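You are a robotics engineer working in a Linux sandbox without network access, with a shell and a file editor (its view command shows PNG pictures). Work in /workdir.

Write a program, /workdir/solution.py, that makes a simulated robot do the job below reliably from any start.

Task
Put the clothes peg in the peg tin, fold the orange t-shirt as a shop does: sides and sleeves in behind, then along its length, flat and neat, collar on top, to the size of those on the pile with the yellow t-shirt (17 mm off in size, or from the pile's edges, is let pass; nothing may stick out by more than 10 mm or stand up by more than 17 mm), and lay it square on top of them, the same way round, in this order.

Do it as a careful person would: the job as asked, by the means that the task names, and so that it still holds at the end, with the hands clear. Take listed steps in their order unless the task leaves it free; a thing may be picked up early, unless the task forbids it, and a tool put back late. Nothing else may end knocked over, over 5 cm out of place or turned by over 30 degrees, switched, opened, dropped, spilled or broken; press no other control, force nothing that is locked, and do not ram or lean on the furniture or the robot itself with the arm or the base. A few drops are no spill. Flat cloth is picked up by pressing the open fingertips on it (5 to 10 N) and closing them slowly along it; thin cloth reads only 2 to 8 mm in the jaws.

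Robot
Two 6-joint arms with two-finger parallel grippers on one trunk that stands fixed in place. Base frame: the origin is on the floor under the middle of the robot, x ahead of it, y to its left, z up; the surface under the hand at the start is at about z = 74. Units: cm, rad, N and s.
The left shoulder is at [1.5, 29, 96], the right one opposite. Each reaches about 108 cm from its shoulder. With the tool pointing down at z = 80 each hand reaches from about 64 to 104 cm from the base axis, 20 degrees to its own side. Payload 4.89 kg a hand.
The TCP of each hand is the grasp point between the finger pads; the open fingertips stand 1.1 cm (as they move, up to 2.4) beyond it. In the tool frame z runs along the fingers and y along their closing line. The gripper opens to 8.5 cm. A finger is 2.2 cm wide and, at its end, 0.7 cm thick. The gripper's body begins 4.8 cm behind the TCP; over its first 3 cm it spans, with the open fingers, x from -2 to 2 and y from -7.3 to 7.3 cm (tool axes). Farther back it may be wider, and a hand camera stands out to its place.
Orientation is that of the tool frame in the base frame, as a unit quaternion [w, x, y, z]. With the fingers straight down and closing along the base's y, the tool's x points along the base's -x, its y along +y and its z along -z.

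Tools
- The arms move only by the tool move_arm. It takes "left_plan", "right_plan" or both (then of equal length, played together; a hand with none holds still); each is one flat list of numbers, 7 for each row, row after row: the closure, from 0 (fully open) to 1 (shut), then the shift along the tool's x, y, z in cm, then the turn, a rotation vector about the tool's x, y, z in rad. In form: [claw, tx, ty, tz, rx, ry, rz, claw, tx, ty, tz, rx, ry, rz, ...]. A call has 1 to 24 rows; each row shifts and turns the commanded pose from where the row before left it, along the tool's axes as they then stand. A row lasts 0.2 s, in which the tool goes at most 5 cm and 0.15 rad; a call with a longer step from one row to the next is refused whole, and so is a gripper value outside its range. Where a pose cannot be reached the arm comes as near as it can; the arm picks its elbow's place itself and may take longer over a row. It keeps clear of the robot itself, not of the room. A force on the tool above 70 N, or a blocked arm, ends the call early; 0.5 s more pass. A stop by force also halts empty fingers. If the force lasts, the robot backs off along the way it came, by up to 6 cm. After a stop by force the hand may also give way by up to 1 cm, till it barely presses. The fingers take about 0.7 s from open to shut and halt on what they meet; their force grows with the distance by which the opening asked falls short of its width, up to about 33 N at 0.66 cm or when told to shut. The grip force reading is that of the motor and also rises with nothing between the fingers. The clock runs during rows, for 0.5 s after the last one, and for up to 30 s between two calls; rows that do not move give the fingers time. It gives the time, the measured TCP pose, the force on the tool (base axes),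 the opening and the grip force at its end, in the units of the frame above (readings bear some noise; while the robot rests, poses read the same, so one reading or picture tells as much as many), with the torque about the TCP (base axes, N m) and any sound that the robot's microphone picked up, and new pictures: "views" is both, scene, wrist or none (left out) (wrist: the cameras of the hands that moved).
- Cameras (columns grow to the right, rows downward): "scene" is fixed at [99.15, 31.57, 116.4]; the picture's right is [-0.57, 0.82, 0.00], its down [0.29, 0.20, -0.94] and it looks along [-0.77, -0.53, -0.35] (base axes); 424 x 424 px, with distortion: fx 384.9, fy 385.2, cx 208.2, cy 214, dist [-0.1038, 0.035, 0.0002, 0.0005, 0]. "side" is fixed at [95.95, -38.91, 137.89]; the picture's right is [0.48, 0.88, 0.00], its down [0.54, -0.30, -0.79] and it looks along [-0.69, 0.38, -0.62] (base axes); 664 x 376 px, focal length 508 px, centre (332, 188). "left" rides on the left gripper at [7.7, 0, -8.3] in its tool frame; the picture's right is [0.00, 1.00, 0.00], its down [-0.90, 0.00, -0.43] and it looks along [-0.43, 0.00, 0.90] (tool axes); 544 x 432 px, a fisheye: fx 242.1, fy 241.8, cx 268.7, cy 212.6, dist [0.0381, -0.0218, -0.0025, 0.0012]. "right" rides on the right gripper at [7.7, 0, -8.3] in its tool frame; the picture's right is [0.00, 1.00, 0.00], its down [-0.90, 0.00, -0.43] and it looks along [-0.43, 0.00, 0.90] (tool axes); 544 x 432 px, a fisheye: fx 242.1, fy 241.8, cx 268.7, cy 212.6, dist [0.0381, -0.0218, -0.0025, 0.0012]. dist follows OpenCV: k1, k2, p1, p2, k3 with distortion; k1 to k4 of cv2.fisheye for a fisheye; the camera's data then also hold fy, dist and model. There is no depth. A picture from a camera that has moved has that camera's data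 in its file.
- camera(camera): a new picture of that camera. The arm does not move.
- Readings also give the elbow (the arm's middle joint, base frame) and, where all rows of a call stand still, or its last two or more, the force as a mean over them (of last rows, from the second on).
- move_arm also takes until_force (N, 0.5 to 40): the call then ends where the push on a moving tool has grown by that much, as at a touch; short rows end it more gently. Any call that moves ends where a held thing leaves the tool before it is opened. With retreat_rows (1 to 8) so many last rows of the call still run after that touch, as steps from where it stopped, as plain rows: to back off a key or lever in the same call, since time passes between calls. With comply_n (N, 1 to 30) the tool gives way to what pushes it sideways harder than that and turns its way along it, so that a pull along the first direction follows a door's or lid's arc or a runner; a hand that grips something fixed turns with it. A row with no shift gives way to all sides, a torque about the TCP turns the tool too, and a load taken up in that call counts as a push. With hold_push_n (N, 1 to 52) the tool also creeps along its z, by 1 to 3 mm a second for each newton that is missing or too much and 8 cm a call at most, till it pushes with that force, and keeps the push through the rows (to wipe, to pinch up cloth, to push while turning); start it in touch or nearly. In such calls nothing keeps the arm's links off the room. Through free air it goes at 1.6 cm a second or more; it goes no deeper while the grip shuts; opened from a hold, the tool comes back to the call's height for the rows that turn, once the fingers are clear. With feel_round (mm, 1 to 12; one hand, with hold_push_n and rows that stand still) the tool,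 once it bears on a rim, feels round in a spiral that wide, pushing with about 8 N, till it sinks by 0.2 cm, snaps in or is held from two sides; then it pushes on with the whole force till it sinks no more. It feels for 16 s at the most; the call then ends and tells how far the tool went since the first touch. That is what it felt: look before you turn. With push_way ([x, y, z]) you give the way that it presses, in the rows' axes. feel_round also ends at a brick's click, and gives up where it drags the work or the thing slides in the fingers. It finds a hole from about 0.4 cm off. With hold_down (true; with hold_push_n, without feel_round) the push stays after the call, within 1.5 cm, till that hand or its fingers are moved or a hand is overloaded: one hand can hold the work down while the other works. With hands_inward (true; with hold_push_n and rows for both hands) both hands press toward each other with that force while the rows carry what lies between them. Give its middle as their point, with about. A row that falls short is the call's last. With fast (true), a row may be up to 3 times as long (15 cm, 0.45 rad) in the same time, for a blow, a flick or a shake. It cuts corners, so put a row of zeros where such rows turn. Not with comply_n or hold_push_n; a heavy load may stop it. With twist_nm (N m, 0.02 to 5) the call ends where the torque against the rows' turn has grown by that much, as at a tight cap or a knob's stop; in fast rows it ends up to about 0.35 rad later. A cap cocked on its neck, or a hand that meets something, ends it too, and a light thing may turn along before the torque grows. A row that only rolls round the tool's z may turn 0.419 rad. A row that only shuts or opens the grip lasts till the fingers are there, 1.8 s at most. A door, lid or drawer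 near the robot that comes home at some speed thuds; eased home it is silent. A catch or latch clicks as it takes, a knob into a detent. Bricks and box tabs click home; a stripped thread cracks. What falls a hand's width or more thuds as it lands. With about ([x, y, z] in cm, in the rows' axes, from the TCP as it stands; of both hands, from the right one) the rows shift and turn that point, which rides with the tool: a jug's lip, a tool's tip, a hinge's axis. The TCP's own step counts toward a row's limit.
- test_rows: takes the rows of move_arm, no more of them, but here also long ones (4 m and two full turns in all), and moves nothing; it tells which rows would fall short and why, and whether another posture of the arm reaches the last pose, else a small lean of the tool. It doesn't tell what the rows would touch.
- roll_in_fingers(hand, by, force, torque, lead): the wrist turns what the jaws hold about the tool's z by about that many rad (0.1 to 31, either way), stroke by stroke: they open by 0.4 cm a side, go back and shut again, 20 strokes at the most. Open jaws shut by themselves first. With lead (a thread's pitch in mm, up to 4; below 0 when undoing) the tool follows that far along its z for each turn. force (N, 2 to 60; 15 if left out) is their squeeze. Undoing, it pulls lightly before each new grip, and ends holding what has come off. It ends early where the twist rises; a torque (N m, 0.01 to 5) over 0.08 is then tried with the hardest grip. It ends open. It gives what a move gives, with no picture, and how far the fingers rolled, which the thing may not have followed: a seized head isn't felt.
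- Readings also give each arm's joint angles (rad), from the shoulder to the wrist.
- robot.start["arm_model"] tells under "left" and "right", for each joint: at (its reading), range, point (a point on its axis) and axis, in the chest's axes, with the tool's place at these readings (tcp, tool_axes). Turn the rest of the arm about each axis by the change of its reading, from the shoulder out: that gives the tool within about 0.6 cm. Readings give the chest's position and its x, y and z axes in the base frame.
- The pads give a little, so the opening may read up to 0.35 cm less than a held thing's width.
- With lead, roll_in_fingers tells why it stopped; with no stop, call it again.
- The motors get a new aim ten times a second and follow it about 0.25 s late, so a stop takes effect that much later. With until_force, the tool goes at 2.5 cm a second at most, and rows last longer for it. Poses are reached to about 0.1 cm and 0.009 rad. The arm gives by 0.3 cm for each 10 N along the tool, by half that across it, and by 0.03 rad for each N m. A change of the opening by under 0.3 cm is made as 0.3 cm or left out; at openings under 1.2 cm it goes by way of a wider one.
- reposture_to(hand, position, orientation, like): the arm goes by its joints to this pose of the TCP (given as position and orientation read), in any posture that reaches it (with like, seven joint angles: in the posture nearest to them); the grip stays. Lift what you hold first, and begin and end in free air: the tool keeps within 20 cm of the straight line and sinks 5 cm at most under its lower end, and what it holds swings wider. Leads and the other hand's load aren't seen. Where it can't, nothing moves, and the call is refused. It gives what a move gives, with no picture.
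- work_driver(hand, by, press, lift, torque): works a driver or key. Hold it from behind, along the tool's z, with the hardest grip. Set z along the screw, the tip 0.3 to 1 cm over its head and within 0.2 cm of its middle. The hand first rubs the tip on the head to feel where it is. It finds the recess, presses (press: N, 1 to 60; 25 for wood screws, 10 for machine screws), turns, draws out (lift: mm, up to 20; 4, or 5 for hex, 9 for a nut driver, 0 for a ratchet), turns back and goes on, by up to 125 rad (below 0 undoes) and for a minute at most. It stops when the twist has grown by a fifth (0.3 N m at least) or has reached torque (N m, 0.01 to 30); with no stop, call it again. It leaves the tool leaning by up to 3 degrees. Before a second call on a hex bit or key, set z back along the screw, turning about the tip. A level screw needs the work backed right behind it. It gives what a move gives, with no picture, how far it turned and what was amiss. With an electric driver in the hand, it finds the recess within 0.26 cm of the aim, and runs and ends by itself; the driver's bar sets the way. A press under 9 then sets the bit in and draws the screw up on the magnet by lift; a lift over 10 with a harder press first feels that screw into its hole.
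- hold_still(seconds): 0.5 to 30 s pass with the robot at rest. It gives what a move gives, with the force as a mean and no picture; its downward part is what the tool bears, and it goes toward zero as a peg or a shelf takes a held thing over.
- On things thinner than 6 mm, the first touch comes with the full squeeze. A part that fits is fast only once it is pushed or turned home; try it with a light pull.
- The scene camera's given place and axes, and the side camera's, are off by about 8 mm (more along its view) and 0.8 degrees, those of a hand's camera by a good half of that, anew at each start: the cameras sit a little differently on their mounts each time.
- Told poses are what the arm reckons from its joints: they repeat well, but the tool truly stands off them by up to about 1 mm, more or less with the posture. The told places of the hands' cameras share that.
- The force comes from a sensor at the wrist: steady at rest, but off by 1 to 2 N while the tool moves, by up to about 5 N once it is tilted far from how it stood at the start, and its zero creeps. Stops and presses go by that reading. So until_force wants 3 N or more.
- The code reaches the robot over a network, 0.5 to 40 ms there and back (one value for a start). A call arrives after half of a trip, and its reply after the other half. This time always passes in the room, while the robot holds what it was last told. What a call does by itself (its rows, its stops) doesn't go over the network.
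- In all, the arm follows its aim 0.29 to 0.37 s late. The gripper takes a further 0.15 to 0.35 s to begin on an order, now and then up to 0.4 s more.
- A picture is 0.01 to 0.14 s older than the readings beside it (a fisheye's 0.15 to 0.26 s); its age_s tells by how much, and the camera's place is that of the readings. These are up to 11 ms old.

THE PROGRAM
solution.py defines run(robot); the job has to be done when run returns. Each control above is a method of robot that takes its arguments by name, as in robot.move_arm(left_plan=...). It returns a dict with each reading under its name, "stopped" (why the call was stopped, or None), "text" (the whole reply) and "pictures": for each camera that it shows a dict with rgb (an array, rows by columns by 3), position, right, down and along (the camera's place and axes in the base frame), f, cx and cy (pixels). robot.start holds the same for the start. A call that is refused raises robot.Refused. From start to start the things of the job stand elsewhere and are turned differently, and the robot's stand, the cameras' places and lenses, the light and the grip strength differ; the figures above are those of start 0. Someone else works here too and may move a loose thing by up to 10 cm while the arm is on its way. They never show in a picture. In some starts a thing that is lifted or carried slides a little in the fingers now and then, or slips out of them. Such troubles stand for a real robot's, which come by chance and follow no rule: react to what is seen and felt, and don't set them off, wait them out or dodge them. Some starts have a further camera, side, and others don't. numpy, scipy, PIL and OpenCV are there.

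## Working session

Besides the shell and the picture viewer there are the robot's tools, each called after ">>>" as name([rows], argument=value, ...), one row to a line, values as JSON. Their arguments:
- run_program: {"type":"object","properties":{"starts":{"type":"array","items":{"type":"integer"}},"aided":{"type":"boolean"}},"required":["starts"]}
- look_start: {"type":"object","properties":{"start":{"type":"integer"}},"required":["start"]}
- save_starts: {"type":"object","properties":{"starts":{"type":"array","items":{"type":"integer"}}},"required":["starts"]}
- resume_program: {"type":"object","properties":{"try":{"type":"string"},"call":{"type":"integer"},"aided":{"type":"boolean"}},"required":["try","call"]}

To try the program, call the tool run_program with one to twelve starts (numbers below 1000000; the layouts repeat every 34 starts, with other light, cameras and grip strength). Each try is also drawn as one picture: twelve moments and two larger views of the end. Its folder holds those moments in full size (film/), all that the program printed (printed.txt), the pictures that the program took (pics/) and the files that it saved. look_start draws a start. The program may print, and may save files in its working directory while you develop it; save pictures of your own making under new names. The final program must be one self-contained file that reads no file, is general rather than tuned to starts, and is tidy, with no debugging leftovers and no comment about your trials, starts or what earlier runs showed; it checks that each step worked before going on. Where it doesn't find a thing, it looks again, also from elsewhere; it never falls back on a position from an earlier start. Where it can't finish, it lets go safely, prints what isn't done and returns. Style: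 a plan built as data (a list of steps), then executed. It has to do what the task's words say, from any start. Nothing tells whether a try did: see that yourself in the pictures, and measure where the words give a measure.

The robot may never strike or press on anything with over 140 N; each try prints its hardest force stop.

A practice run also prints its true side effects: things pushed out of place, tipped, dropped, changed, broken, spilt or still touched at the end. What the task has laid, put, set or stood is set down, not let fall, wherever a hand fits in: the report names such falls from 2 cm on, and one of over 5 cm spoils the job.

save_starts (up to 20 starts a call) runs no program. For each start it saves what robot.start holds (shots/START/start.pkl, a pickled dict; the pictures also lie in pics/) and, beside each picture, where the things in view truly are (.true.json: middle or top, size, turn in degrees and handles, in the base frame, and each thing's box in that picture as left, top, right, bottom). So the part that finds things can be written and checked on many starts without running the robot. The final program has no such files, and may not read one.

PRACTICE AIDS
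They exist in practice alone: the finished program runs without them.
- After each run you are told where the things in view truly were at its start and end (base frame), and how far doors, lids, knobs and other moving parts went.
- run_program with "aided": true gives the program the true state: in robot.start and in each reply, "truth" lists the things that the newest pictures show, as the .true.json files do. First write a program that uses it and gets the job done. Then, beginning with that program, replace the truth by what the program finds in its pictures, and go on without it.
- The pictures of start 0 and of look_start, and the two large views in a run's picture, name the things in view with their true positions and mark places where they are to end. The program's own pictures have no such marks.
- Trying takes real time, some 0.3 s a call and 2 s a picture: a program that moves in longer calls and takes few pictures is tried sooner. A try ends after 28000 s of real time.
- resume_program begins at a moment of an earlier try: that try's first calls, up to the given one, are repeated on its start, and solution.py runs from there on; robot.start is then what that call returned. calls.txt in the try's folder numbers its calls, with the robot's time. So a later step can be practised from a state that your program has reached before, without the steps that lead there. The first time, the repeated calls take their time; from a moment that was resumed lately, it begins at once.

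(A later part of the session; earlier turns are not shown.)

```bash
cd /workdir; cat src/e_table.py; sed -n 1,250p src/f_steps.py
```

```text
# ---------------------------------------------------------------- the work table

AHEAD, ASIDE = (1, 0), (0, 1)
CLUTTER_MARGIN = 1.5   # other things get a wider berth than the pile and the tin, as they may be tall or easily upset

# One of the hands has to get to the point, and to pinch there along closing unless that is None.
Task = namedtuple("Task", "hands point closing")
# Both hands have to get, at once, so far ahead, so far to their sides and so high over the table.
Hold = namedtuple("Hold", "ahead aside height closing", defaults=[None])


def can_hold(frame, holds):
    cameras_outward = {hand: pointing_down(-90 * SIDE[hand]) for hand in HANDS}
    try:
        return all(bar_poses(frame.moved(hold.ahead), TABLE + hold.height, hold.aside, cameras_outward, 5.0, give=0)
                   for hold in holds)
    except Trouble:
        return False


class Bench:
    """The arms with their cameras, and what they have found out about the table."""

    def __init__(self, robot):
        self.arms = Arms(robot)
        self.mounts = {hand: np.zeros(6) for hand in HANDS}
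        self.shirt = np.mean([self.arms.tip(hand)[:2] for hand in HANDS], 0)   # where it was last seen or laid
        self.edge = Frame(self.shirt - (22, 0), 0)
        self.peg = self.tin = self.pile = None
        self.pile_home = None                                                  # where the pile stood, if it had to be moved
        self.axis = None                                                       # the shirt's frame, once it lies flat
        self.area = self.free = self.clutter = None                            # a grid, its bare parts and those near other things
        self.refuge = self.shirt, 10                                           # where to set down what is held, and from how high
        self.twists = [60, -60, 60, -60]                                       # one for each attempt left to stretch the shirt out
        self.last_look = None, None

    def view(self, hand):
        return View(self.arms.picture(hand), self.mounts[hand], self.arms.width(hand))

    def colours(self, view, grid, z):
        return Colours(view, self.edge, grid, z)

    def parked(self, hand, target):
        """A pose off to the hand's own side, out of the other's way and view."""
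        y = SIDE[hand] * max(SIDE[hand] * target[1] + 42, 16)
        return reachable(hand, at((np.clip(target[0] - 10, 48, 62), y), TABLE + 30), pointing_down(-15 * SIDE[hand]))

    def look(self, hand, target, height=48, yaw=0, opening=FULL_OPENING, park=True):
        """A view from so high over the target, or from as near to that as the arm gets."""
        if park and norm(self.arms.tip(OTHER[hand])[:2] - self.arms.tip(hand)[:2]) < 25:
            self.arms.travel({each: self.parked(each, self.arms.tip(hand)[:2] + (0, -20 * SIDE[each])) for each in HANDS})
        outward = outward_of(hand, target)
        for back in sorted(range(-30, 70, 3), key=abs):
            axes = leaned(pointing_down(yaw), np.degrees(np.arctan2(back, height)), outward)
            tip = at(target - back * outward - 0.15 * height * heading(yaw), TABLE + height) - axes @ CAMERA
            arm = posture(hand, tip, axes)
            if arm.spare > 1.8 and arm.room > 33 and abs(arm.roll) < 165:
                break
        else:
            raise Trouble(f"the {hand} camera does not get over {np.round(target)}")
        goals = {hand: (tip, axes, opening)}
        if park:
            goals[OTHER[hand]] = self.parked(OTHER[hand], target)
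        self.arms.travel(goals, rest=1)
        return self.view(hand)

    def nearer_hand(self, xy):
        return min(HANDS, key=lambda hand: norm(xy - SHOULDER[hand][:2]))

    def search(self, finder, near, what, height=48, hand=None):
        """What a finder makes of a view near a place; where it finds nothing, it gets views from elsewhere."""
        for offset, yaw in (((0, 0), 0), ((0, 0), 70), ((0, 16), 0), ((0, -16), 0), ((14, 0), 0), ((-10, 0), -70)):
            target = near + offset
            found = finder(self.look(hand or self.nearer_hand(target), target, height, yaw))
            if found is not None:
                return found
            height, hand = 48, None
        raise Trouble(f"the {what} is not to be seen")

    def see_shirt(self, z=TABLE + 0.4):
        """The whole of the shirt's silhouette on a level; a new view is taken unless the arms stand as at the last one."""
        def finder(view):
            colours = self.colours(view, Grid(self.shirt, 40, 5), z)
            shape = find_shirt(colours, self.shirt)
            if shape is not None:
                self.shirt = shape.centre
                if not (colours.grid.grown(shape.mask, 0.6) & ~colours.valid).any():
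                    self.last_look = self.arms.reading, view
                    return shape
            return None

        reading, view = self.last_look
        hand = "right" if z < TABLE + 3 else None
        return reading is self.arms.reading and finder(view) or self.search(finder, self.shirt, "orange shirt", 50, hand)

    def pile_in(self, view):
        return find_pile([self.colours(view, Grid(self.pile.frame.origin, 32, 6), self.pile.top - 0.8)], self.pile)

    def see_pile(self):
        self.pile = self.search(self.pile_in, self.pile.frame.origin, "pile", 42)

    def clearance(self, xy):
        """How far places are from the pile and the tin."""
        things = ((self.pile.frame, half_size(self.pile)), (self.tin, TIN_SIDE / 2))
        return np.min([(np.abs(frame.local(xy)) - half).max(-1) for frame, half in things], 0)

    def map_table(self, views):
        """Notes where most views show the table bare, but for the things of the job."""
        self.area = Grid(self.edge.world((25, -5)), 70, 2)
        seen, taken = np.zeros((2, self.area.size, self.area.size))
        for view in views:
            colours = self.colours(view, self.area, TABLE)
            steep = norm(self.area.places - view.position[:2]) < 1.25 * (view.position[2] - TABLE)
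            shown = steep & colours.on_table & ~self.area.grown(~colours.valid, 1)
            shirt = find_shirt(colours, self.shirt)
            seen += shown
            taken += shown & ~colours.plain() & (shirt is None or ~self.area.grown(shirt.mask, 3))
        known = (self.clearance(self.area.places) < 2.6) | (norm(self.area.places - self.peg.origin) < 7)
        taken = self.area.opened(taken > 0.45 * seen, 0.3) & ~known
        self.clutter = self.area.grown(taken & (self.clearance(self.area.places) > 10), CLUTTER_MARGIN)
        self.free = (seen > 0) & ~taken | known

    def finger_fits(self, xy):
        return self.clearance(xy) > 1.4 and not self.area.sample(self.clutter, xy[None])[0]

    def room_for(self, footprint, tasks, holds, angles, edge_gaps, brushed=(), shunned=np.False_):
        """The frame in which the hands work best and a footprint lies best on the bare table, off its shunned parts.

        The footprint, and what the cloth brushes on its way there, are given by their left halves."""
        def filled(half):
            return np.vstack([spaced(half, 4) * (1, share) for share in np.linspace(-1, 1, 9)])

        footprint, swept = filled(footprint), np.vstack([filled(footprint), filled(brushed or footprint)])
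        tasks = tasks + [Task([hand], (hold.ahead, SIDE[hand] * hold.aside), hold.closing) for hold in holds for hand in HANDS]
        places = self.area.places
        room = self.area.depth(self.free & ~shunned & (self.clearance(places) > 0) | (self.edge.local(places)[..., 0] < 1))
        origins = self.edge.world(list(itertools.product(range(-8, 30), range(-50, 30))))
        costs = np.zeros((len(angles), len(origins)))
        for cost, angle in zip(costs, angles):
            turn = Frame((0, 0), self.edge.angle + angle)
            points = origins[:, None] + turn.world(footprint)
            gaps = self.edge.local(points)[..., 0].min(1)
            cost += 2 * np.maximum(0, 3 - self.area.sample(room, origins[:, None] + turn.world(swept)).min(1)) ** 3
            cost += 1.5 * (gaps - np.clip(gaps, *edge_gaps)) ** 2 + 0.0006 * (angle - angles[0]) ** 2
            cost += 0.001 * norm(points.mean(1) - self.shirt) ** 2
            for hands, point, closing in tasks:
                line = None if closing is None else turn.world(closing)
                lean = np.min([strain(hand, origins + turn.world(point), line) for hand in hands], 0)
                cost += lean ** 2 + 40 * np.maximum(0, lean - 3.6) ** 2
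        for _ in range(200):
            i, j = np.unravel_index(costs.argmin(), costs.shape)
            frame = Frame(origins[j], self.edge.angle + angles[i])
            if can_hold(frame, holds):
                self.refuge = frame.world(footprint.mean(0)), 48
                return frame
            costs[i, norm(origins - origins[j]) < 2.1] = np.inf
        raise Trouble("there is no room for the shirt within reach")


# ---------------------------------------------------------------- the table and the peg

def survey(bench):
    """Looks the table over with both hand cameras, sets them right against each other and finds the things."""
    def shirt_in(view):
        shape = find_shirt(bench.colours(view, Grid(bench.shirt, 60, 2), TABLE + 3), bench.shirt)
        return shape and shape.centre

    found = [centre for centre in (shirt_in(bench.view(hand)) for hand in HANDS) if centre is not None]
    found = found or [bench.search(shirt_in, bench.shirt, "orange shirt")]
    bench.shirt = min(found, key=lambda centre: norm(centre - bench.shirt))
    stations = [("left", (2, 26), 48, 0), ("left", (0, 8), 34, -100), ("left", (4, 6), 44, 60),
                ("right", (-2, 6), 46, 85), ("right", (12, -16), 48, 0), ("right", (0, -14), 32, -90)]
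    pictures = [(hand, bench.look(hand, bench.shirt + offset, height, yaw).picture) for hand, offset, height, yaw in stations]
    bench.mounts = calibrated_mounts(pictures, bench.shirt)
    views = [View(picture, bench.mounts[hand]) for hand, picture in pictures]
    bench.shirt = next(centre for centre in (*map(shirt_in, views[3:]), bench.shirt) if centre is not None)
    bench.edge = find_edge(views, bench.shirt)

    def sought(finder, z, what):
        grid = Grid(bench.edge.world((25, 15)), 42, 4)
        return (finder([bench.colours(view, grid, z) for view in views[:4]])
                or bench.search(lambda view: finder([bench.colours(view, grid, z)]), bench.edge.world((20, 22)), what))

    bench.pile = sought(find_pile, TABLE + 3.4, "pile")
    bench.tin = sought(lambda plans: next(filter(None, map(find_tin, plans)), None), TABLE + 3, "peg tin")
    bench.peg = sought(lambda plans: find_peg(plans, (bench.shirt + bench.tin.origin) / 2), TABLE + 1, "clothes peg")
    bench.map_table(views)


def tin_in(bench, view):
    return find_tin(bench.colours(view, Grid(bench.tin.origin, 24, 5), TABLE + 3.5))


def peg_is_in_tin(bench):
    def finder(view):
        tin = tin_in(bench, view)
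        if tin is None:
            return None
        bench.tin = tin
        colours = bench.colours(view, Grid(tin.origin, 6, 6), TABLE + 1.4)
        wood = (colours.red > -0.2) & (colours.yellow > -0.05) & (norm(colours.grid.places - tin.origin) < 4.6)
        return colours.grid.area(colours.grid.opened(wood, 0.2)) > 3

    return bench.search(finder, bench.tin.origin, "peg tin", 28)


def take_peg(bench):
    """Picks the peg up, after a last look from close above it; gives the hand that holds it."""
    arms = bench.arms

    def finder(view):
        return find_peg([bench.colours(view, Grid(bench.peg.origin, 24, 6), TABLE + 1)], bench.peg.origin)

    bench.peg = bench.search(finder, bench.peg.origin, "clothes peg", 32, "left")
    for _ in range(4):
        hand = "left" if norm(bench.peg.origin - SHOULDER["left"][:2]) < 88 else "right"
        yaw = (bench.peg.angle + 110) % 180 - 110
        arms.travel({hand: (*reachable(hand, at(bench.peg.origin, TABLE + 11), pointing_down(yaw)), 4.4),
                     OTHER[hand]: bench.parked(OTHER[hand], bench.peg.origin)}, rest=1)
        aimed, seen = bench.peg, finder(bench.view(hand))
        bench.peg = seen or bench.search(finder, aimed.origin, "clothes peg", 32)
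        if seen and norm(seen.origin - aimed.origin) < 1.5:
            break
    else:
        raise Trouble("the clothes peg does not show in one place")
    bench.refuge = bench.peg.origin, 10
    axes = pointing_down(yaw + (bench.peg.angle - yaw + 90) % 180 - 90)
    arms.move({hand: [reachable(hand, at(bench.peg.origin, TABLE + 3), axes)]})
    arms.move({hand: [(at(bench.peg.origin, TABLE + 0.35),)]}, until_force=8)
    arms.move({hand: [(None, None, 0.0)]})
    if not 0.9 < arms.width(hand) < 2.4:
        let_go(arms, {hand: (0, 0)}, 4.4)
        raise Trouble("the peg is not in the jaws")
    arms.move({hand: [(arms.tip(hand) + 9 * UP,)]})
    return hand


def put_peg_in_tin(bench):
    """Sets the peg down on the tin's floor, from corner to corner."""
    arms = bench.arms
    if peg_is_in_tin(bench):
        return
    hand = take_peg(bench)
    for _ in range(4):
        aimed = bench.tin
        seen = (tin_in(bench, bench.look(hand, aimed.origin, 27, -15 * SIDE[hand], None, park=False))
                or tin_in(bench, bench.look(hand, aimed.origin, 45, 0, None, park=False)))
        if seen is None:
            raise Trouble("the peg tin is not to be seen")
        bench.tin = seen
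        if norm(seen.origin - aimed.origin) < 2.5:
            break
    axes = pointing_down((bench.tin.angle + 15 * SIDE[hand]) % 90 - 45 - 15 * SIDE[hand])
    arms.move({hand: [reachable(hand, at(bench.tin.origin, z), axes) for z in (TABLE + 8, TABLE + 5)]})
    arms.move({hand: [(at(bench.tin.origin, TABLE + 0.85),)]}, until_force=5)
    if arms.tip(hand)[2] > TABLE + 2.2:
        raise Trouble("the peg does not get down into the tin")
    let_go(arms, {hand: (0, 0)}, 3.4)


# ---------------------------------------------------------------- spreading the shirt

def loose_end(shape):
    """A bite at the corner of the cloth that sticks out farthest, along its more open side."""
    rays = shape.outline - shape.centre
    corner = np.argmax(norm(rays) + 0.15 * rays @ heading(-60))
    tip = shape.outline[corner]
    sides = []
    for way in (1, -1):
        run = np.roll(shape.outline, -corner, 0)[::way]
        near, far = (run[np.argmax(norm(run - tip) * (np.arange(len(run)) > 0) > cm)] for cm in (4, 6.5))
        along = unit(near - tip)
        sides.append((norm(far - shape.centre), Bite(tip + 4.0 * along + 1.9 * way * across(along), -along, -40)))
    return max(sides, key=lambda side: side[0])[1]


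def drag_along(arms, line, twist):
    """Lets the shirt hang from the right hand, twisted so that its far sleeve lands last in line, and draws it out on the table."""
    arms.travel({"right": reachable("right", at(line.world((8, 0)), TABLE + 50), pointing_down(line.angle + twist))}, rest=3)
    arms.move({"right": [reachable("right", at(line.world((ahead, 0)), TABLE + height), pointing_down(line.angle + share * twist))
                         for ahead, height, share in ((0, 43.5, 1), (21.5, 23, 0.7), (43, 3.5, 0))]})
    check_held(arms, ["right"])


def stretch_out(bench, bite, twist):
    """Draws the shirt out by a bite, takes the end that trails, and lays it down taut over the table's edge."""
    arms = bench.arms
    line = bench.room_for([(-4, 13), (10, 14), (25, 12), (45, 4)], [Task(["left"], (0, 7), ASIDE), Task(["right"], (43, 0), None)],
                          [], (-90, -80, -70), (2, 4))
    pinch(arms, {"right": bite}, 4.2, bench.pile.top - TABLE + 0.4 if bench.clearance(bite.anchor) < 1 else 0.2)
    arms.move({"right": [reachable("right", at(arms.tip("right"), TABLE + 24), arms.axes("right"))]})
    drag_along(arms, line, twist)
    view = bench.look("left", line.world((-3, 3)), 40, line.angle, park=False)
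    trail = find_shirt(bench.colours(view, Grid(line.origin, 26, 6), TABLE + 0.8), line.world((8, 0)))
    if trail is None:
        raise Trouble("the trailing end of the shirt is not to be seen")
    inward = np.sign(twist) * line.left
    end = trail.outline[np.argmin(trail.outline @ (line.ahead + 0.35 * inward))]
    pinch(arms, {"left": Bite(end + 2.3 * line.ahead + 2.0 * inward, -inward, line.angle)}, 4.2)

    lay = bench.room_for([(0, 17), (16, 17), (22, 24), (28, 23), (39, 19)], [], [Hold(0, 21, 38), Hold(37, 15, 1.5)],
                         (0, 5, -5, 10), (-4, -4))
    span = Span(arms)
    span.half = min(span.half, 20.4)
    span.move([(span.frame, TABLE + 22), (lay.moved(8), TABLE + 38), (lay, TABLE + 38)])
    span.tauten(21.8)
    span.move([(lay, TABLE + 30), (lay.moved(13), TABLE + 26), (lay.moved(28), TABLE + 11.6)])
    span.half = min(span.half, 15)
    span.move([(lay.moved(37), TABLE + 1.5)])
    let_go(arms, dict.fromkeys(HANDS, (0, 0)), 4.2)
    bench.shirt = lay.world((24, 0))


def lay_by_hem(bench, shape, hem):
    """Lifts the shirt by both corners of its hem and lays it where the hands can fold it."""
    arms = bench.arms
    tasks = [Task(HANDS, (40, 15 * way), ASIDE) for way in (1, -1)]
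    holds = [Hold(-2, 14.5, 45.5), Hold(40, 14.5, 1), Hold(41.5, 6, 1, AHEAD), Hold(0.5, 6, 2), Hold(18.5, 6.5, 1, AHEAD)]
    lay = bench.room_for([NECK_POINT, SHOULDER_POINT, (11, 22), (18, 24), (20, BODY_HALF), (43.3, BODY_HALF)], tasks,
                         holds, (0, -10, -5, *range(5, 71, 5)), (2, 20), [(-4, 18), (11, 19)], bench.clutter)
    upright = np.sign(hem.left[1])
    bites = {}
    for hand in HANDS:
        way = upright * SIDE[hand]
        side = hem.local(shape.edge(hem.world((-4, 0)), way * hem.left))[1] - way * 1.4
        anchor = shape.edge(hem.world((-8, side)), hem.ahead) - 3.4 * hem.ahead   # deep enough for both layers
        bites[hand] = Bite(anchor, hem.ahead, bearing(upright * hem.ahead) - lay.angle - 1)
    pinch(arms, bites, 4.6)
    span = Span(arms)
    hang = lay.moved(-2)
    span.move([(Frame(span.frame.origin - 4 * hem.ahead, span.frame.angle), TABLE + 8), (hang.moved(14), TABLE + 31),
               (hang.moved(4), TABLE + 45.5), (hang, TABLE + 45.5)])
    span.tauten(BODY_HALF + 1)
    span.half -= 0.6
    span.move([(hang, TABLE + 37.8), (lay.moved(32.8), TABLE + 6), (lay.moved(39.1), TABLE + 0.7)], rest=1)
    let_go(arms, dict.fromkeys(HANDS, 4.2 * lay.ahead))
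    bench.shirt = lay.world((21, 0))


def spread_shirt(bench):
    """Brings the shirt to lie flat and face down, with its hem away from the robot."""
    lays = 0
    for _ in range(8):
        shape = bench.see_shirt()
        axis, hem = find_flat_shirt(shape), find_hem(shape)
        if lays and axis is not None and not shape.face_up:
            bench.axis = axis
            return
        lays = lays + 1 if hem is not None and lays < 2 else 0
        if lays:
            lay_by_hem(bench, shape, hem)
        elif not bench.twists:
            break
        elif bench.axis and shape.grid.area(shape.mask) < 600:   # folded up: it falls open when taken by its top layer
            stretch_out(bench, Bite(shape.centre, heading(-90), 0), bench.twists.pop(0))
        else:
            stretch_out(bench, loose_end(shape), bench.twists.pop(0))
        bench.axis = None
    raise Trouble("the shirt does not get flat")


# ---------------------------------------------------------------- folding

def fold_over(bench, anchor, outward, crease, draw, height):
    """Pinches an edge and lays it over a crease so far beside the shirt's middle line, drawn toward the collar by so much."""
    arms, axis = bench.arms, bench.axis
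    anchor = anchor - outward * next((cm for cm in (0, 0.5, 1, 1.5) if bench.finger_fits(anchor + (3.5 - cm) * outward)), 2)
    hand = bench.nearer_hand(anchor)
    arms.travel({OTHER[hand]: bench.parked(OTHER[hand], axis.world((20, 0)))})
    pinch(arms, {hand: Bite(anchor, outward, axis.angle)}, 2.8)
    along, aside = axis.local(anchor)
    target = axis.world((along - draw, 2 * crease - aside))
    middle, spoke = (anchor + target) / 2, (anchor - target) / 2
    yaw = yaw_of(arms.axes(hand))
    mirror = yaw + (2 * (axis.angle - yaw) + 90) % 180 - 90
    arms.move({hand: [reachable(hand, at(middle + spoke * np.cos(angle), TABLE + np.interp(angle, (0, np.pi), (0.6, height))
                                         + 0.9 * norm(spoke) * np.sin(angle)), pointing_down(yaw if angle < 1.5 else mirror))
                      for angle in np.radians([30, 60, 90, 120, 150, 180])]}, step=3, rest=1)
    check_held(arms, [hand])
    return hand


def fold_side(bench, way):
    """Folds a side in by its corner of the hem."""
    axis, shape = bench.axis, bench.see_shirt()
    outward = way * axis.left
    anchor = shape.edge(axis.world((SHIRT_LENGTH - 3, 0)), outward) - 2.0 * outward
    anchor = shape.edge(anchor - 8 * axis.ahead, axis.ahead) - 2.4 * axis.ahead
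    hand = fold_over(bench, anchor, outward, way * (bench.pile.width / 2 - 1.6), -0.3, 1.1)
    let_go(bench.arms, {hand: -1.5 * outward}, rise=0.3)


def fold_sleeve(bench, way, inset, height):
    """Folds a sleeve in by its outer edge, near the armpit's end of it, and draws it on till the shoulder is narrow enough."""
    arms, axis, shape = bench.arms, bench.axis, bench.see_shirt()
    local = axis.local(shape.outline) * (1, way)
    local = local[local[:, 0] < 25]
    reach = local[:, 1].max()
    inset += np.interp(reach, (19, 21), (0.6, 0))   # a sleeve whose cuff is turned over unrolls a little on the way
    station = np.clip(local[local[:, 1] > reach - 4.5, 0].max() - 3.3, 11, 16.5)
    ends = [shape.edge(axis.world((station + shift, 0)), way * axis.left) for shift in (-1.2, 0, 1.2)]
    outward = unit(way * axis.left + np.clip(way * (ends[0] - ends[2]) @ axis.left / 2.4, -0.2, 0.4) * axis.ahead)
    half = bench.pile.width / 2
    hand = fold_over(bench, ends[1] - 2.0 * outward, outward, way * (half - inset), 1.4, height)
    middle = axis.world((8, 4 * way))
    shoulder = find_shirt(bench.colours(bench.view(hand), Grid(middle, 16, 6), TABLE + 1.6), middle)
    excess = shoulder and (way * axis.local(shoulder.outline)[:, 1])[axis.local(shoulder.outline)[:, 0] < 11].max() - (half - 0.3)
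```

```bash
cd /workdir; sed -n 250,570p src/f_steps.py; cat dev/mounts.py; cat dev/geo.py | head -60
```

```text
    excess = shoulder and (way * axis.local(shoulder.outline)[:, 1])[axis.local(shoulder.outline)[:, 0] < 11].max() - (half - 0.3)
    pull = min(excess or 0, 1.0, way * axis.local(arms.tip(hand)[:2])[1] + half - 2.4)
    if pull > 0.2:
        arms.move({hand: [(arms.tip(hand) - at(pull * way * axis.left, 0),)]}, step=2)
    let_go(arms, {hand: -1.5 * way * axis.left}, rise=0.3)


def folded_in(bench, way, stations, spare):
    """Whether a side of the shirt is no wider than the pile, with so much to spare, at stations along it."""
    reach = half_widths(bench.see_shirt(TABLE + 0.8), bench.axis, stations, [way])
    return bench.pile.width / 2 - 4.5 < reach.min() and reach.max() < bench.pile.width / 2 + spare


side_is_in = partial(folded_in, stations=(38, 40), spare=1.2)
sleeve_is_in = partial(folded_in, stations=range(5, 40, 2), spare=2.0)


def twin_bites(anchors, axis):
    """Bites for both hands at the far end of something that lies along an axis, with their cameras outward."""
    return {hand: Bite(anchors[hand], axis.ahead, axis.angle - 90 * SIDE[hand]) for hand in HANDS}


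def fold_length(bench):
    """Takes the hem in both hands and lays it over to the collar."""
    arms = bench.arms
    shape = bench.see_shirt(TABLE + 0.9)
    axis = straightened(shape, bench.axis, (7, 10, 13, 16, 30, 34, 38))
    axis = axis.moved(axis.local(shape.outline)[:, 0].min() - NECK_POINT[0])
    aside = max(half_widths(shape, axis, [SHIRT_LENGTH - 2.5]).mean() - 2.2, 4.6)
    anchors = {hand: shape.edge(axis.world((30, SIDE[hand] * aside)), axis.ahead) - 2.0 * axis.ahead for hand in HANDS}
    pinch(arms, twin_bites(anchors, axis), 3.2, 0.3)
    span = Span(arms, rigid=True)
    span.half = norm(anchors["left"] - anchors["right"]) / 2 + 0.2
    radius = axis.local(span.frame.origin)[0] / 2
    span.move([(axis.moved(radius + radius * np.cos(angle)), TABLE + 1.5 + 0.6 * radius * np.sin(angle))
               for angle in np.radians([30, 60, 90, 120, 150])] + [(axis, TABLE + 1.8)], step=3.5, rest=1)
    let_go(arms, dict.fromkeys(HANDS, -2.5 * axis.ahead))
    bench.axis, bench.shirt = axis, axis.world((10, 0))


def bounds(shape, frame):
    """The least and the greatest coordinates of a silhouette in a frame."""
    local = frame.local(shape.outline)
    return np.array([local.min(0), local.max(0)])


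PACKET_STATIONS = 4, 7, 10, 13, 15


def has_pile_size(bench):
    """Whether the packet has about the pile's size; its loose ends only fall in line once it hangs from the hands."""
    shape = bench.see_shirt(TABLE + 1.1)
    size = np.ptp(bounds(shape, straightened(shape, bench.axis, PACKET_STATIONS)), axis=0)
    return (np.abs(size - (bench.pile.length, bench.pile.width)) < 4.5).all()


# ---------------------------------------------------------------- the pile

def shortfall(pile):
    """The shift that brings the pile's far corners within the reach of both hands."""
    spokes = [SHOULDER[hand][:2] - pile.frame.world((11.5, 6.5 * SIDE[hand])) for hand in HANDS]
    spoke = max(spokes, key=norm)
    return unit(spoke) * max(0, norm(spoke) - 107.6)


def pile_in_reach(bench):
    return norm(shortfall(bench.pile)) < 1.0


def draw_pile_near(bench):
    """Where the pile stands too far off, slides it nearer under the fingertips."""
    bench.see_pile()
    if pile_in_reach(bench):
        return
    arms, pile, shift = bench.arms, bench.pile, shortfall(bench.pile)
    bench.pile_home = bench.pile_home or pile.frame
    hand = bench.nearer_hand(pile.frame.origin)
    spot = pile.frame.origin + unit(shift) * np.clip(norm(pile.frame.origin - SHOULDER[hand][:2]) - 96, 1, 8)
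    tip, axes = reachable(hand, at(spot, pile.top + 3), pointing_down(bearing(outward_of(hand, spot))))
    arms.travel({hand: (*reachable(hand, tip + 4 * UP, axes), 7.0), OTHER[hand]: bench.parked(OTHER[hand], spot)})
    arms.move({hand: [(tip, axes)]})
    arms.move({hand: [(at(spot, pile.top - 2.5),)]}, step=0.5, until_force=10)
    arms.move({hand: [(arms.tip(hand) - 0.25 * UP,), (arms.tip(hand) + at(shift + 2.5 * unit(shift), -0.25),)]}, step=0.8)
    arms.move({hand: [(arms.tip(hand) + 8 * UP,)]})
    bench.pile = pile._replace(frame=Frame(pile.frame.origin + shift, pile.frame.angle))
    bench.see_pile()


def pile_is_home(bench):
    return bench.pile_home is None or norm(bench.pile.frame.origin - bench.pile_home.origin) < 3.8


def put_pile_back(bench):
    """Pushes the pile to where it stood, with both fingertips low down on one of its sides."""
    if pile_is_home(bench):
        return
    arms, pile = bench.arms, bench.pile
    covered = norm(bench.shirt - pile.frame.origin) < 8
    before = bench.see_shirt(pile.top + 1.6).centre if covered else None
    shift = bench.pile_home.origin - pile.frame.origin
    shift -= 1.5 * unit(shift)
    half = np.array([pile.length, pile.width]) / 2
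    ray = pile.frame.local(pile.frame.origin - shift) / half
    face = np.abs(ray) == np.abs(ray).max()
    inward = unit(pile.frame.origin - pile.frame.world(ray * face))
    contact = pile.frame.world(np.where(face, np.sign(ray), np.clip(ray / np.abs(ray).max(), -0.55, 0.55)) * half) - 1.2 * inward
    hand = bench.nearer_hand(contact)
    axes = leaned(pointing_down(bearing(inward)), 22, inward)

    def pose(offset, height):
        return reachable(hand, at(contact + offset, TABLE + height), axes)

    arms.travel({hand: (*pose(-3 * inward, 14), 4.5), OTHER[hand]: bench.parked(OTHER[hand], pile.frame.origin)})
    arms.move({hand: [pose(-3 * inward, 7)]})
    arms.move({hand: [pose(-3 * inward, 0.7), pose(0, 0.7), pose(shift / 2, 0.7), pose(shift, 0.7)]}, until_force=20)
    arms.move({hand: [reachable(hand, arms.tip(hand) + at(-2.5 * inward, height), axes) for height in (0, 12)]})
    bench.pile = pile._replace(frame=Frame(pile.frame.origin + shift, pile.frame.angle))
    if covered:
        bench.shirt = bench.pile.frame.origin
        bench.pile = pile._replace(frame=Frame(pile.frame.origin + bench.see_shirt(pile.top + 1.6).centre - before, pile.frame.angle))
    else:
        bench.see_pile()


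def slant_over(pile, hand):
    """How far the fingers have to swing to the pile's left for the hand to get over its far end."""
    axes = reachable(hand, at(pile.frame.world((10, 6.5 * SIDE[hand])), pile.top + 19), pointing_down(0))[1]
    return np.clip(np.degrees(np.arcsin(axes[:2, 2] @ pile.frame.left)), -24, 24)


def landed_aside(bench):
    """How far the end of the packet that has come down on the pile lies to the left of the pile's middle line."""
    frame, sides = bench.pile.frame, []
    for hand in HANDS:
        grid = Grid(frame.world((7, 5 * SIDE[hand])), 11, 8)
        cloth = max(grid.blobs(bench.colours(bench.view(hand), grid, bench.pile.top + 0.7).cloth(), 20), key=np.sum, default=False)
        local = frame.local(grid.places)
        landed = SIDE[hand] * local[cloth & (local[..., 0] > 2.5), 1]
        sides.append(np.percentile(landed, 99) if len(landed) else 0)
    return (sides[0] - sides[1]) / 2 - 0.2 if all(5 < side < 14 for side in sides) else 0


def lift_packet(bench):
    """Lifts the packet by its fold; gives the hands' span, its length and how far left of its middle it is held."""
    arms = bench.arms
    shape = bench.see_shirt(TABLE + 1.1)
    axis = straightened(shape, bench.axis, PACKET_STATIONS)
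    if abs(bench.axis.local(axis.world((12, 0)))[1]) < 1.5:
        axis = bench.axis
    fold = np.mean([axis.local(shape.edge(axis.world((10, aside)), axis.ahead))[0] for aside in (-5, 0, 5)])
    left, right = np.minimum(half_widths(shape, axis, (fold - 3.5, fold - 2)).min(0) - 2.3, 6.5)
    half, off_centre = max((left + right) / 2, 4.8), (left - right) / 2
    grip = axis.moved(fold - 3.5, off_centre)
    bites = twin_bites({hand: grip.world((0, half * SIDE[hand])) for hand in HANDS}, axis)
    pinch(arms, {hand: bite._replace(swing=slant_over(bench.pile, hand) * axis.left) for hand, bite in bites.items()}, 5.0, 0.4)
    span = Span(arms, rigid=True)
    span.half = half + 0.15
    span.move([(grip.moved(-1.5), TABLE + 7), (grip.moved(-10.5), TABLE + 18), (grip.moved(-13.5), TABLE + 22),
               (grip.moved(-11.5), TABLE + 27)], step=3.5)
    return span, fold - bounds(shape, axis)[0, 0] + 1.3, off_centre


def lay_on_pile(bench):
    """Lays the hanging packet on the pile toward the robot, which turns it face up; if it comes down aside, it is lifted again."""
    span, length, shift = lift_packet(bench)
    hanging, touching, halfway = (length / 2, length - 1.5), (length / 2 - 2.5, length - 6), (length / 2 - 10.5, length - 13.8)

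    def stations(*points):
        """Points over the pile, on a line that is shifted to the left at the collar, and less so at the fold."""
        line = bench.pile.frame.moved(0, 0.6 * shift, np.degrees(0.8 * shift / length))
        return [(line.moved(ahead), bench.pile.top + height) for ahead, height in points]

    for _ in range(3):
        span.move(stations(hanging), step=4, rest=1)
        seen = bench.pile_in(bench.view("left"))
        if seen is None or norm(seen.frame.origin - bench.pile.frame.origin) < 2:
            break
        bench.pile = seen
    for tries_left in (2, 1, 0):
        span.move(stations(touching, halfway), step=3, rest=1)
        aside = landed_aside(bench)
        if abs(aside) < 0.7 or not tries_left:
            break
        span.move(stations(touching, hanging), step=3)
        shift -= aside
        span.move(stations(hanging), step=0.5, rest=3)
    span.move(stations((7.0 - length / 2, 3.8), (3.8 - length / 2, 1.1)), step=3, rest=1)
    let_go(bench.arms, dict.fromkeys(HANDS, -3.5 * bench.pile.frame.ahead), rise=0.9)
    bench.shirt = bench.pile.frame.origin


def on_pile_within(bench, slack):
    """Whether the shirt lies face up with each of its edges so near to the pile's."""
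    shape = bench.see_shirt(bench.pile.top + 1.6)
    off = bounds(shape, bench.pile.frame) - np.outer((-1, 1), half_size(bench.pile))
    return shape.face_up and np.abs(off).max() < slack


lies_on_pile = partial(on_pile_within, slack=6.0)
lies_square = partial(on_pile_within, slack=1.9)


def relief(bench):
    """Places on the packet, short of its rim and its neck, and their heights."""
    centre = bench.pile.frame.origin
    views = [bench.look(bench.nearer_hand(centre), centre + (0, aside), 31) for aside in (-6, 6)]
    grid = Grid(centre, 17, 8)
    shape = find_shirt(bench.colours(views[0], grid, bench.pile.top + 2), centre)
    if shape is None:
        raise Trouble("the shirt is not on the pile")
    neck = bench.pile.frame.world((bench.pile.length / 2, 0))
    inside = (shape.depths > 1.6) & (norm(grid.places - neck) > 5.5)
    heights = height_map(views, grid, bench.pile.top + np.arange(0, 6.5, 0.1)) * (shape.depths > 0.6)
    return grid.places[inside], ndimage.grey_opening(heights, 2 * grid.per_cm)[inside]


def pat_flat(bench):
    """Presses the highest parts of the packet down with the fingertips."""
    arms, hand = bench.arms, bench.nearer_hand(bench.pile.frame.origin)
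    axes = pointing_down(bench.pile.frame.angle)
    for enough in (0.5, 0.8):
        places, heights = relief(bench)
        lofts = heights - np.median(heights)
        if np.percentile(lofts, 99) < enough:
            return
        for _ in range(4):
            if lofts.max() < 0.5:
                break
            spot = places[lofts > lofts.max() - 0.15]
            spot = spot[np.argmin(norm(spot - np.median(spot, 0)))]
            above = reachable(hand, at(spot, heights.max() + 1.5), axes)
            arms.travel({hand: (above[0] + 2 * UP, above[1], 1.4)})
            arms.move({hand: [above]})
            arms.move({hand: [(at(spot, bench.pile.top + 0.8),)]}, step=0.5, until_force=6)
            arms.move({hand: [(above[0] + 2 * UP,)]}, step=2)
            lofts[norm(places - spot) < 4] = 0


# ---------------------------------------------------------------- the plan

def set_down(bench):
    """Lays whatever the hands hold down on the table, and opens them."""
    arms, (place, height) = bench.arms, bench.refuge
    carrier = next(filter(arms.holds, HANDS[::-1]), None)
    for hand in HANDS:
        if hand != carrier:
            let_go(arms, {hand: (0, 0)}, 4.2)
            arms.travel({hand: bench.parked(hand, place)})
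    if carrier:
        axes = pointing_down(yaw_of(arms.axes(carrier)))
        arms.move({carrier: [reachable(carrier, at(xy, TABLE + z), axes)
                             for xy, z in ((arms.tip(carrier), height), (place, height), (place, 6))]})
        arms.move({carrier: [(at(place, TABLE + 0.4),)]}, until_force=4)
        let_go(arms, {carrier: (0, 0)}, 4.2)


# A step's action is followed by its check, if it has one. Each time that either fails, the next of the step's remedies
# names the step to go on from; when none is left, the plan is given up.
Step = namedtuple("Step", "aim action check remedies")
AGAIN = None
SPREAD = "spread the shirt face down"
PLAN = [
    Step("find the things on the table", survey, None, [AGAIN]),
    Step("put the peg in the tin", put_peg_in_tin, peg_is_in_tin, [AGAIN] * 5),
    Step(SPREAD, spread_shirt, None, [AGAIN]),
    Step("fold the right side in", partial(fold_side, way=-1), partial(side_is_in, way=-1), [AGAIN, SPREAD]),
    Step("fold the left side in", partial(fold_side, way=1), partial(side_is_in, way=1), [AGAIN, SPREAD]),
    Step("fold the left sleeve in", partial(fold_sleeve, way=1, inset=0.8, height=1.2), partial(sleeve_is_in, way=1),
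         [AGAIN, SPREAD]),
    Step("fold the right sleeve in", partial(fold_sleeve, way=-1, inset=1.35, height=1.9), partial(sleeve_is_in, way=-1),
         [AGAIN, SPREAD]),
    Step("fold the shirt along its length", fold_length, has_pile_size, [SPREAD]),
    Step("bring the pile within reach", draw_pile_near, pile_in_reach, [AGAIN] * 3),
    Step("lay the shirt on the pile", lay_on_pile, lies_on_pile, [SPREAD]),
    Step("have the shirt lie flat and square", pat_flat, lies_square, []),
]
CLEARING_UP = [
    Step("leave the pile where it stood", put_pile_back, pile_is_home, [AGAIN] * 2),
]


def succeeds(bench, aim, action, check=None):
    """Does an action and checks it; one that only missed its hold is repeated at once."""
    for _ in range(3):
        try:
            action(bench)
            if check and not check(bench):
                raise Trouble("the result is not as it should be")
            return True
        except Trouble as trouble:
            print(f"Could not {aim}: {trouble}.")
            if not isinstance(trouble, Missed):
                break
    return False


def carry_out(bench, plan):
    """Goes through the steps of a plan; gives the aims that it did not get to."""
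    aims, remedies = [step.aim for step in plan], [list(step.remedies) for step in plan]
    index = 0
    while index < len(plan):
        aim, action, check, _ = plan[index]
        if succeeds(bench, aim, action, check):
            index += 1
            continue
        succeeds(bench, "set down what the hands hold", set_down)
        if not remedies[index]:
            break
        index = aims.index(remedies[index].pop(0) or aim)
    return aims[index:]


def run(robot):
    bench = Bench(robot)
    undone = carry_out(bench, PLAN) + carry_out(bench, CLEARING_UP)
    print("Not done: " + "; ".join(undone) + "." if undone else "Done.")
import sys,time;sys.path.insert(0,'/workdir/dev')
from geo import *
for f in sorted(glob.glob('/workdir/src/*.py')): exec(compile(open(f).read(),f,'exec'))
np.set_printoptions(precision=2,suppress=True,linewidth=200)
def mont(out,c,f='/workdir/dev/m.jpg'):
    out=list(out)
    while len(out)%c: out.append(out[0]*0)
    cv2.imwrite(f,np.vstack([np.hstack(out[i:i+c]) for i in range(0,len(out),c)]),[1,88])
def up(im): return np.ascontiguousarray(im[::-1,::-1,::-1])
def draw(im,G,pts,col=(0,0,255),closed=True):
    cv2.polylines(im,[np.int32((np.asarray(pts)-G.origin)*G.per_cm*8)[:,::-1].copy()],closed,col,1,cv2.LINE_AA,3)
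def label(im,t):
    for i,l in enumerate(t.split('\n')):
        cv2.putText(im,l,(3,13+14*i),0,.42,(0,0,0),3);cv2.putText(im,l,(3,13+14*i),0,.42,(255,255,255),1)
    return im
def L(f): return pickle.load(open(f,'rb'))
def P(f):
    p=L(f);p['rgb']=cv2.imdecode(p['rgb'],-1);return p
def pics(run,pat='p*'): return sorted(glob.glob(f'/workdir/runs/{run}/{pat}.pkl'))
def raw(fs,c=3,k=.6): mont([label(cv2.resize(P(f)['rgb'][:,:,::-1],None,fx=k,fy=k,interpolation=cv2.INTER_AREA),f.split('/')[-2][-6:]+' '+f.split('/')[-1][:-4]) for f in fs],c)
def last_mounts(run):
    M={}
    for f in pics(run): M[f[-5]]=L(f)['mount']
    return M
import numpy as np, cv2, json, glob, pickle
def project(cam,P):
    P=np.asarray(P,float)-np.asarray(cam['position'])
    x=P@np.asarray(cam['right']);y=P@np.asarray(cam['down']);z=P@np.asarray(cam['along'])
    fx=cam['f'];fy=cam.get('fy',fx)
    if cam.get('model')=='fisheye':
        r=np.hypot(x,y)+1e-9;t=np.arctan2(r,z);k=cam['dist'];t2=t*t
        d=t*(1+t2*(k[0]+t2*(k[1]+t2*(k[2]+t2*k[3]))))
        u,v=x/r*d,y/r*d
    else:
        u,v=x/z,y/z
        if 'dist' in cam:
            k1,k2,p1,p2,k3=cam['dist'];r2=u*u+v*v;g=1+r2*(k1+r2*(k2+r2*k3))
            u,v=u*g+2*p1*u*v+p2*(r2+2*u*u),v*g+p1*(r2+2*v*v)+2*p2*u*v
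    return np.stack([cam['cx']+fx*u,cam['cy']+fy*v],-1)
def ortho(cam,x0,x1,y0,y1,z,s=10):
    # top view: up = +x, left = +y
    xs=x1-(np.arange(round((x1-x0)*s))+.5)/s; ys=y1-(np.arange(round((y1-y0)*s))+.5)/s
    X,Y=np.meshgrid(xs,ys,indexing='ij')
    uv=project(cam,np.stack([X,Y,X*0+z],-1)).astype(np.float32)
    return cv2.remap(cam['rgb'],uv[...,0],uv[...,1],cv2.INTER_CUBIC)
def truth(s):
    T={}
    for f in glob.glob(f'/workdir/shots/{s}/pics/*.true.json'):
        for t in json.load(open(f))['things']:
            if 'centre' in t: T[t['name']]=t
    return T
def start(s): return pickle.load(open(f'/workdir/shots/{s}/start.pkl','rb'))
def load(f):
    c=json.load(open(f.replace('.png','.json')));c['rgb']=cv2.imread(f)[:,:,::-1].copy();return c
def grid(im,x0,x1,y0,y1,s,d=5):
    im=im[:,:,::-1].copy()
    for x in range(int(np.ceil(x0/d)*d),int(x1),d):
        r=int((x1-x)*s);cv2.line(im,(0,r),(8,r),(255,0,0));cv2.putText(im,str(x),(10,r+4),0,.4,(255,0,0))
        for y in range(int(np.ceil(y0/d)*d),int(y1),d): cv2.circle(im,(int((y1-y)*s),r),1,(255,0,0),-1)
    for y in range(int(np.ceil(y0/d)*d),int(y1),d):
        c=int((y1-y)*s);cv2.line(im,(c,0),(c,8),(255,0,0));cv2.putText(im,str(y),(c-10,20),0,.4,(255,0,0))
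    return im
def og(cam,x0,x1,y0,y1,z,s): return grid(ortho(cam,x0,x1,y0,y1,z,s),x0,x1,y0,y1,s)
```

```bash
cd /workdir; ls runs/057_start906/film; head -12 runs/057_start906/calls.txt | cut -c1-200; tail -12 runs/057_start906/calls.txt | cut -c1-200; cat runs/057_start906/pics/004_left.json; ls runs/057_start906/pics | tail -20; ls shots | tr '\n' ' '; cat dev/big.py | head -40
```

```text
00_0s.png
01_21s.png
02_58s.png
03_75s.png
04_96s.png
05_116s.png
06_145s.png
07_173s.png
08_205s.png
09_245s.png
10_290s.png
11_338s.png
1 0.1 s camera
2 0.1 s camera
3 1.8 s move_arm
4 1.8 s camera
5 5.5 s move_arm
6 5.5 s camera
7 10.3 s move_arm
8 10.3 s camera
9 14.0 s move_arm
10 14.0 s camera
11 18.1 s move_arm
12 18.1 s camera
174 322.2 s move_arm
175 323.6 s move_arm
176 324.8 s move_arm
177 325.7 s move_arm
178 328.5 s move_arm
179 329.9 s move_arm
180 331.5 s move_arm
181 331.5 s camera
182 333.3 s move_arm
183 333.3 s camera
184 337.7 s move_arm
185 337.7 s camera
{"position": [46.65, 3.17, 121.97], "right": [-0.0002, 1.0, -0.0], "down": [0.9018, 0.0001, 0.4321], "along": [0.4321, 0.0, -0.9018], "f": 242.1, "cx": 268.7, "cy": 212.6, "fy": 241.8, "dist": [0.0381, -0.0218, -0.0025, 0.0012], "model": "fisheye", "age_s": 0.213}169_right.json
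169_right.png
180_left.json
180_left.png
182_left.json
182_left.png
183_right.json
183_right.png
190_left.json
190_left.png
192_left.json
192_left.png
194_left.json
194_left.png
214_left.json
214_left.png
216_left.json
216_left.png
218_left.json
218_left.png
0 1 10 11 12 13 14 15 16 17 18 19 2 20 21 22 23 24 25 26 27 28 29 3 30 31 32 33 4 5 6 7 8 9 # big.py COLS RUN:idx,idx ... : axis-aligned plan views with a 2 cm scale and guide lines
exec(open('/workdir/dev/mounts.py').read())
def big(f,k=7):
    p=P(f);v=View(p,p['mount']);T=p['truth'];o=T.get('orange t-shirt');on=p.get("pile") and norm(p["shirt"]-p["pile"][1][1])<8
    G=Grid((0,0),25,k);xy=G.places.copy()
    if on: F=Frame(*p["pile"][1][1:]);z=79.4;G.places=F.world(xy*0.7)
    else: F=Frame(*(p['axis'] or next(a for a in (L(g)['axis'] for g in pics(f.split('/')[-2])) if a))).moved(20);z=74.9;G.places=F.world(xy)
    im=v.plan(G,z)[0].copy()
    if on: draw(im,G,np.array([(1,1),(1,-1),(-1,-1),(-1,1)])*(11.45,9.45)/0.7,(0,0,255))
    else:
        for y in(-9,0,9): draw(im,G,[(-24,y),(24,y)],(0,0,255),False)
        draw(im,G,[(-20,-12),(-20,12)],(0,0,255),False)
    w=int(5*k);return label(up(im[:,w:-w]),f.split('/')[-2].split('start')[1]+' '+f.split('/')[-1][1:-4][:24])
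if __name__=='__main__':
    out=[]
    for a in sys.argv[2:]:
        run,ix=a.split(':');fs=pics(run)
        out+=[big(fs[int(i)-1] if int(i)>0 else fs[int(i)]) for i in ix.split(',')]
    mont(out,int(sys.argv[1]))
```

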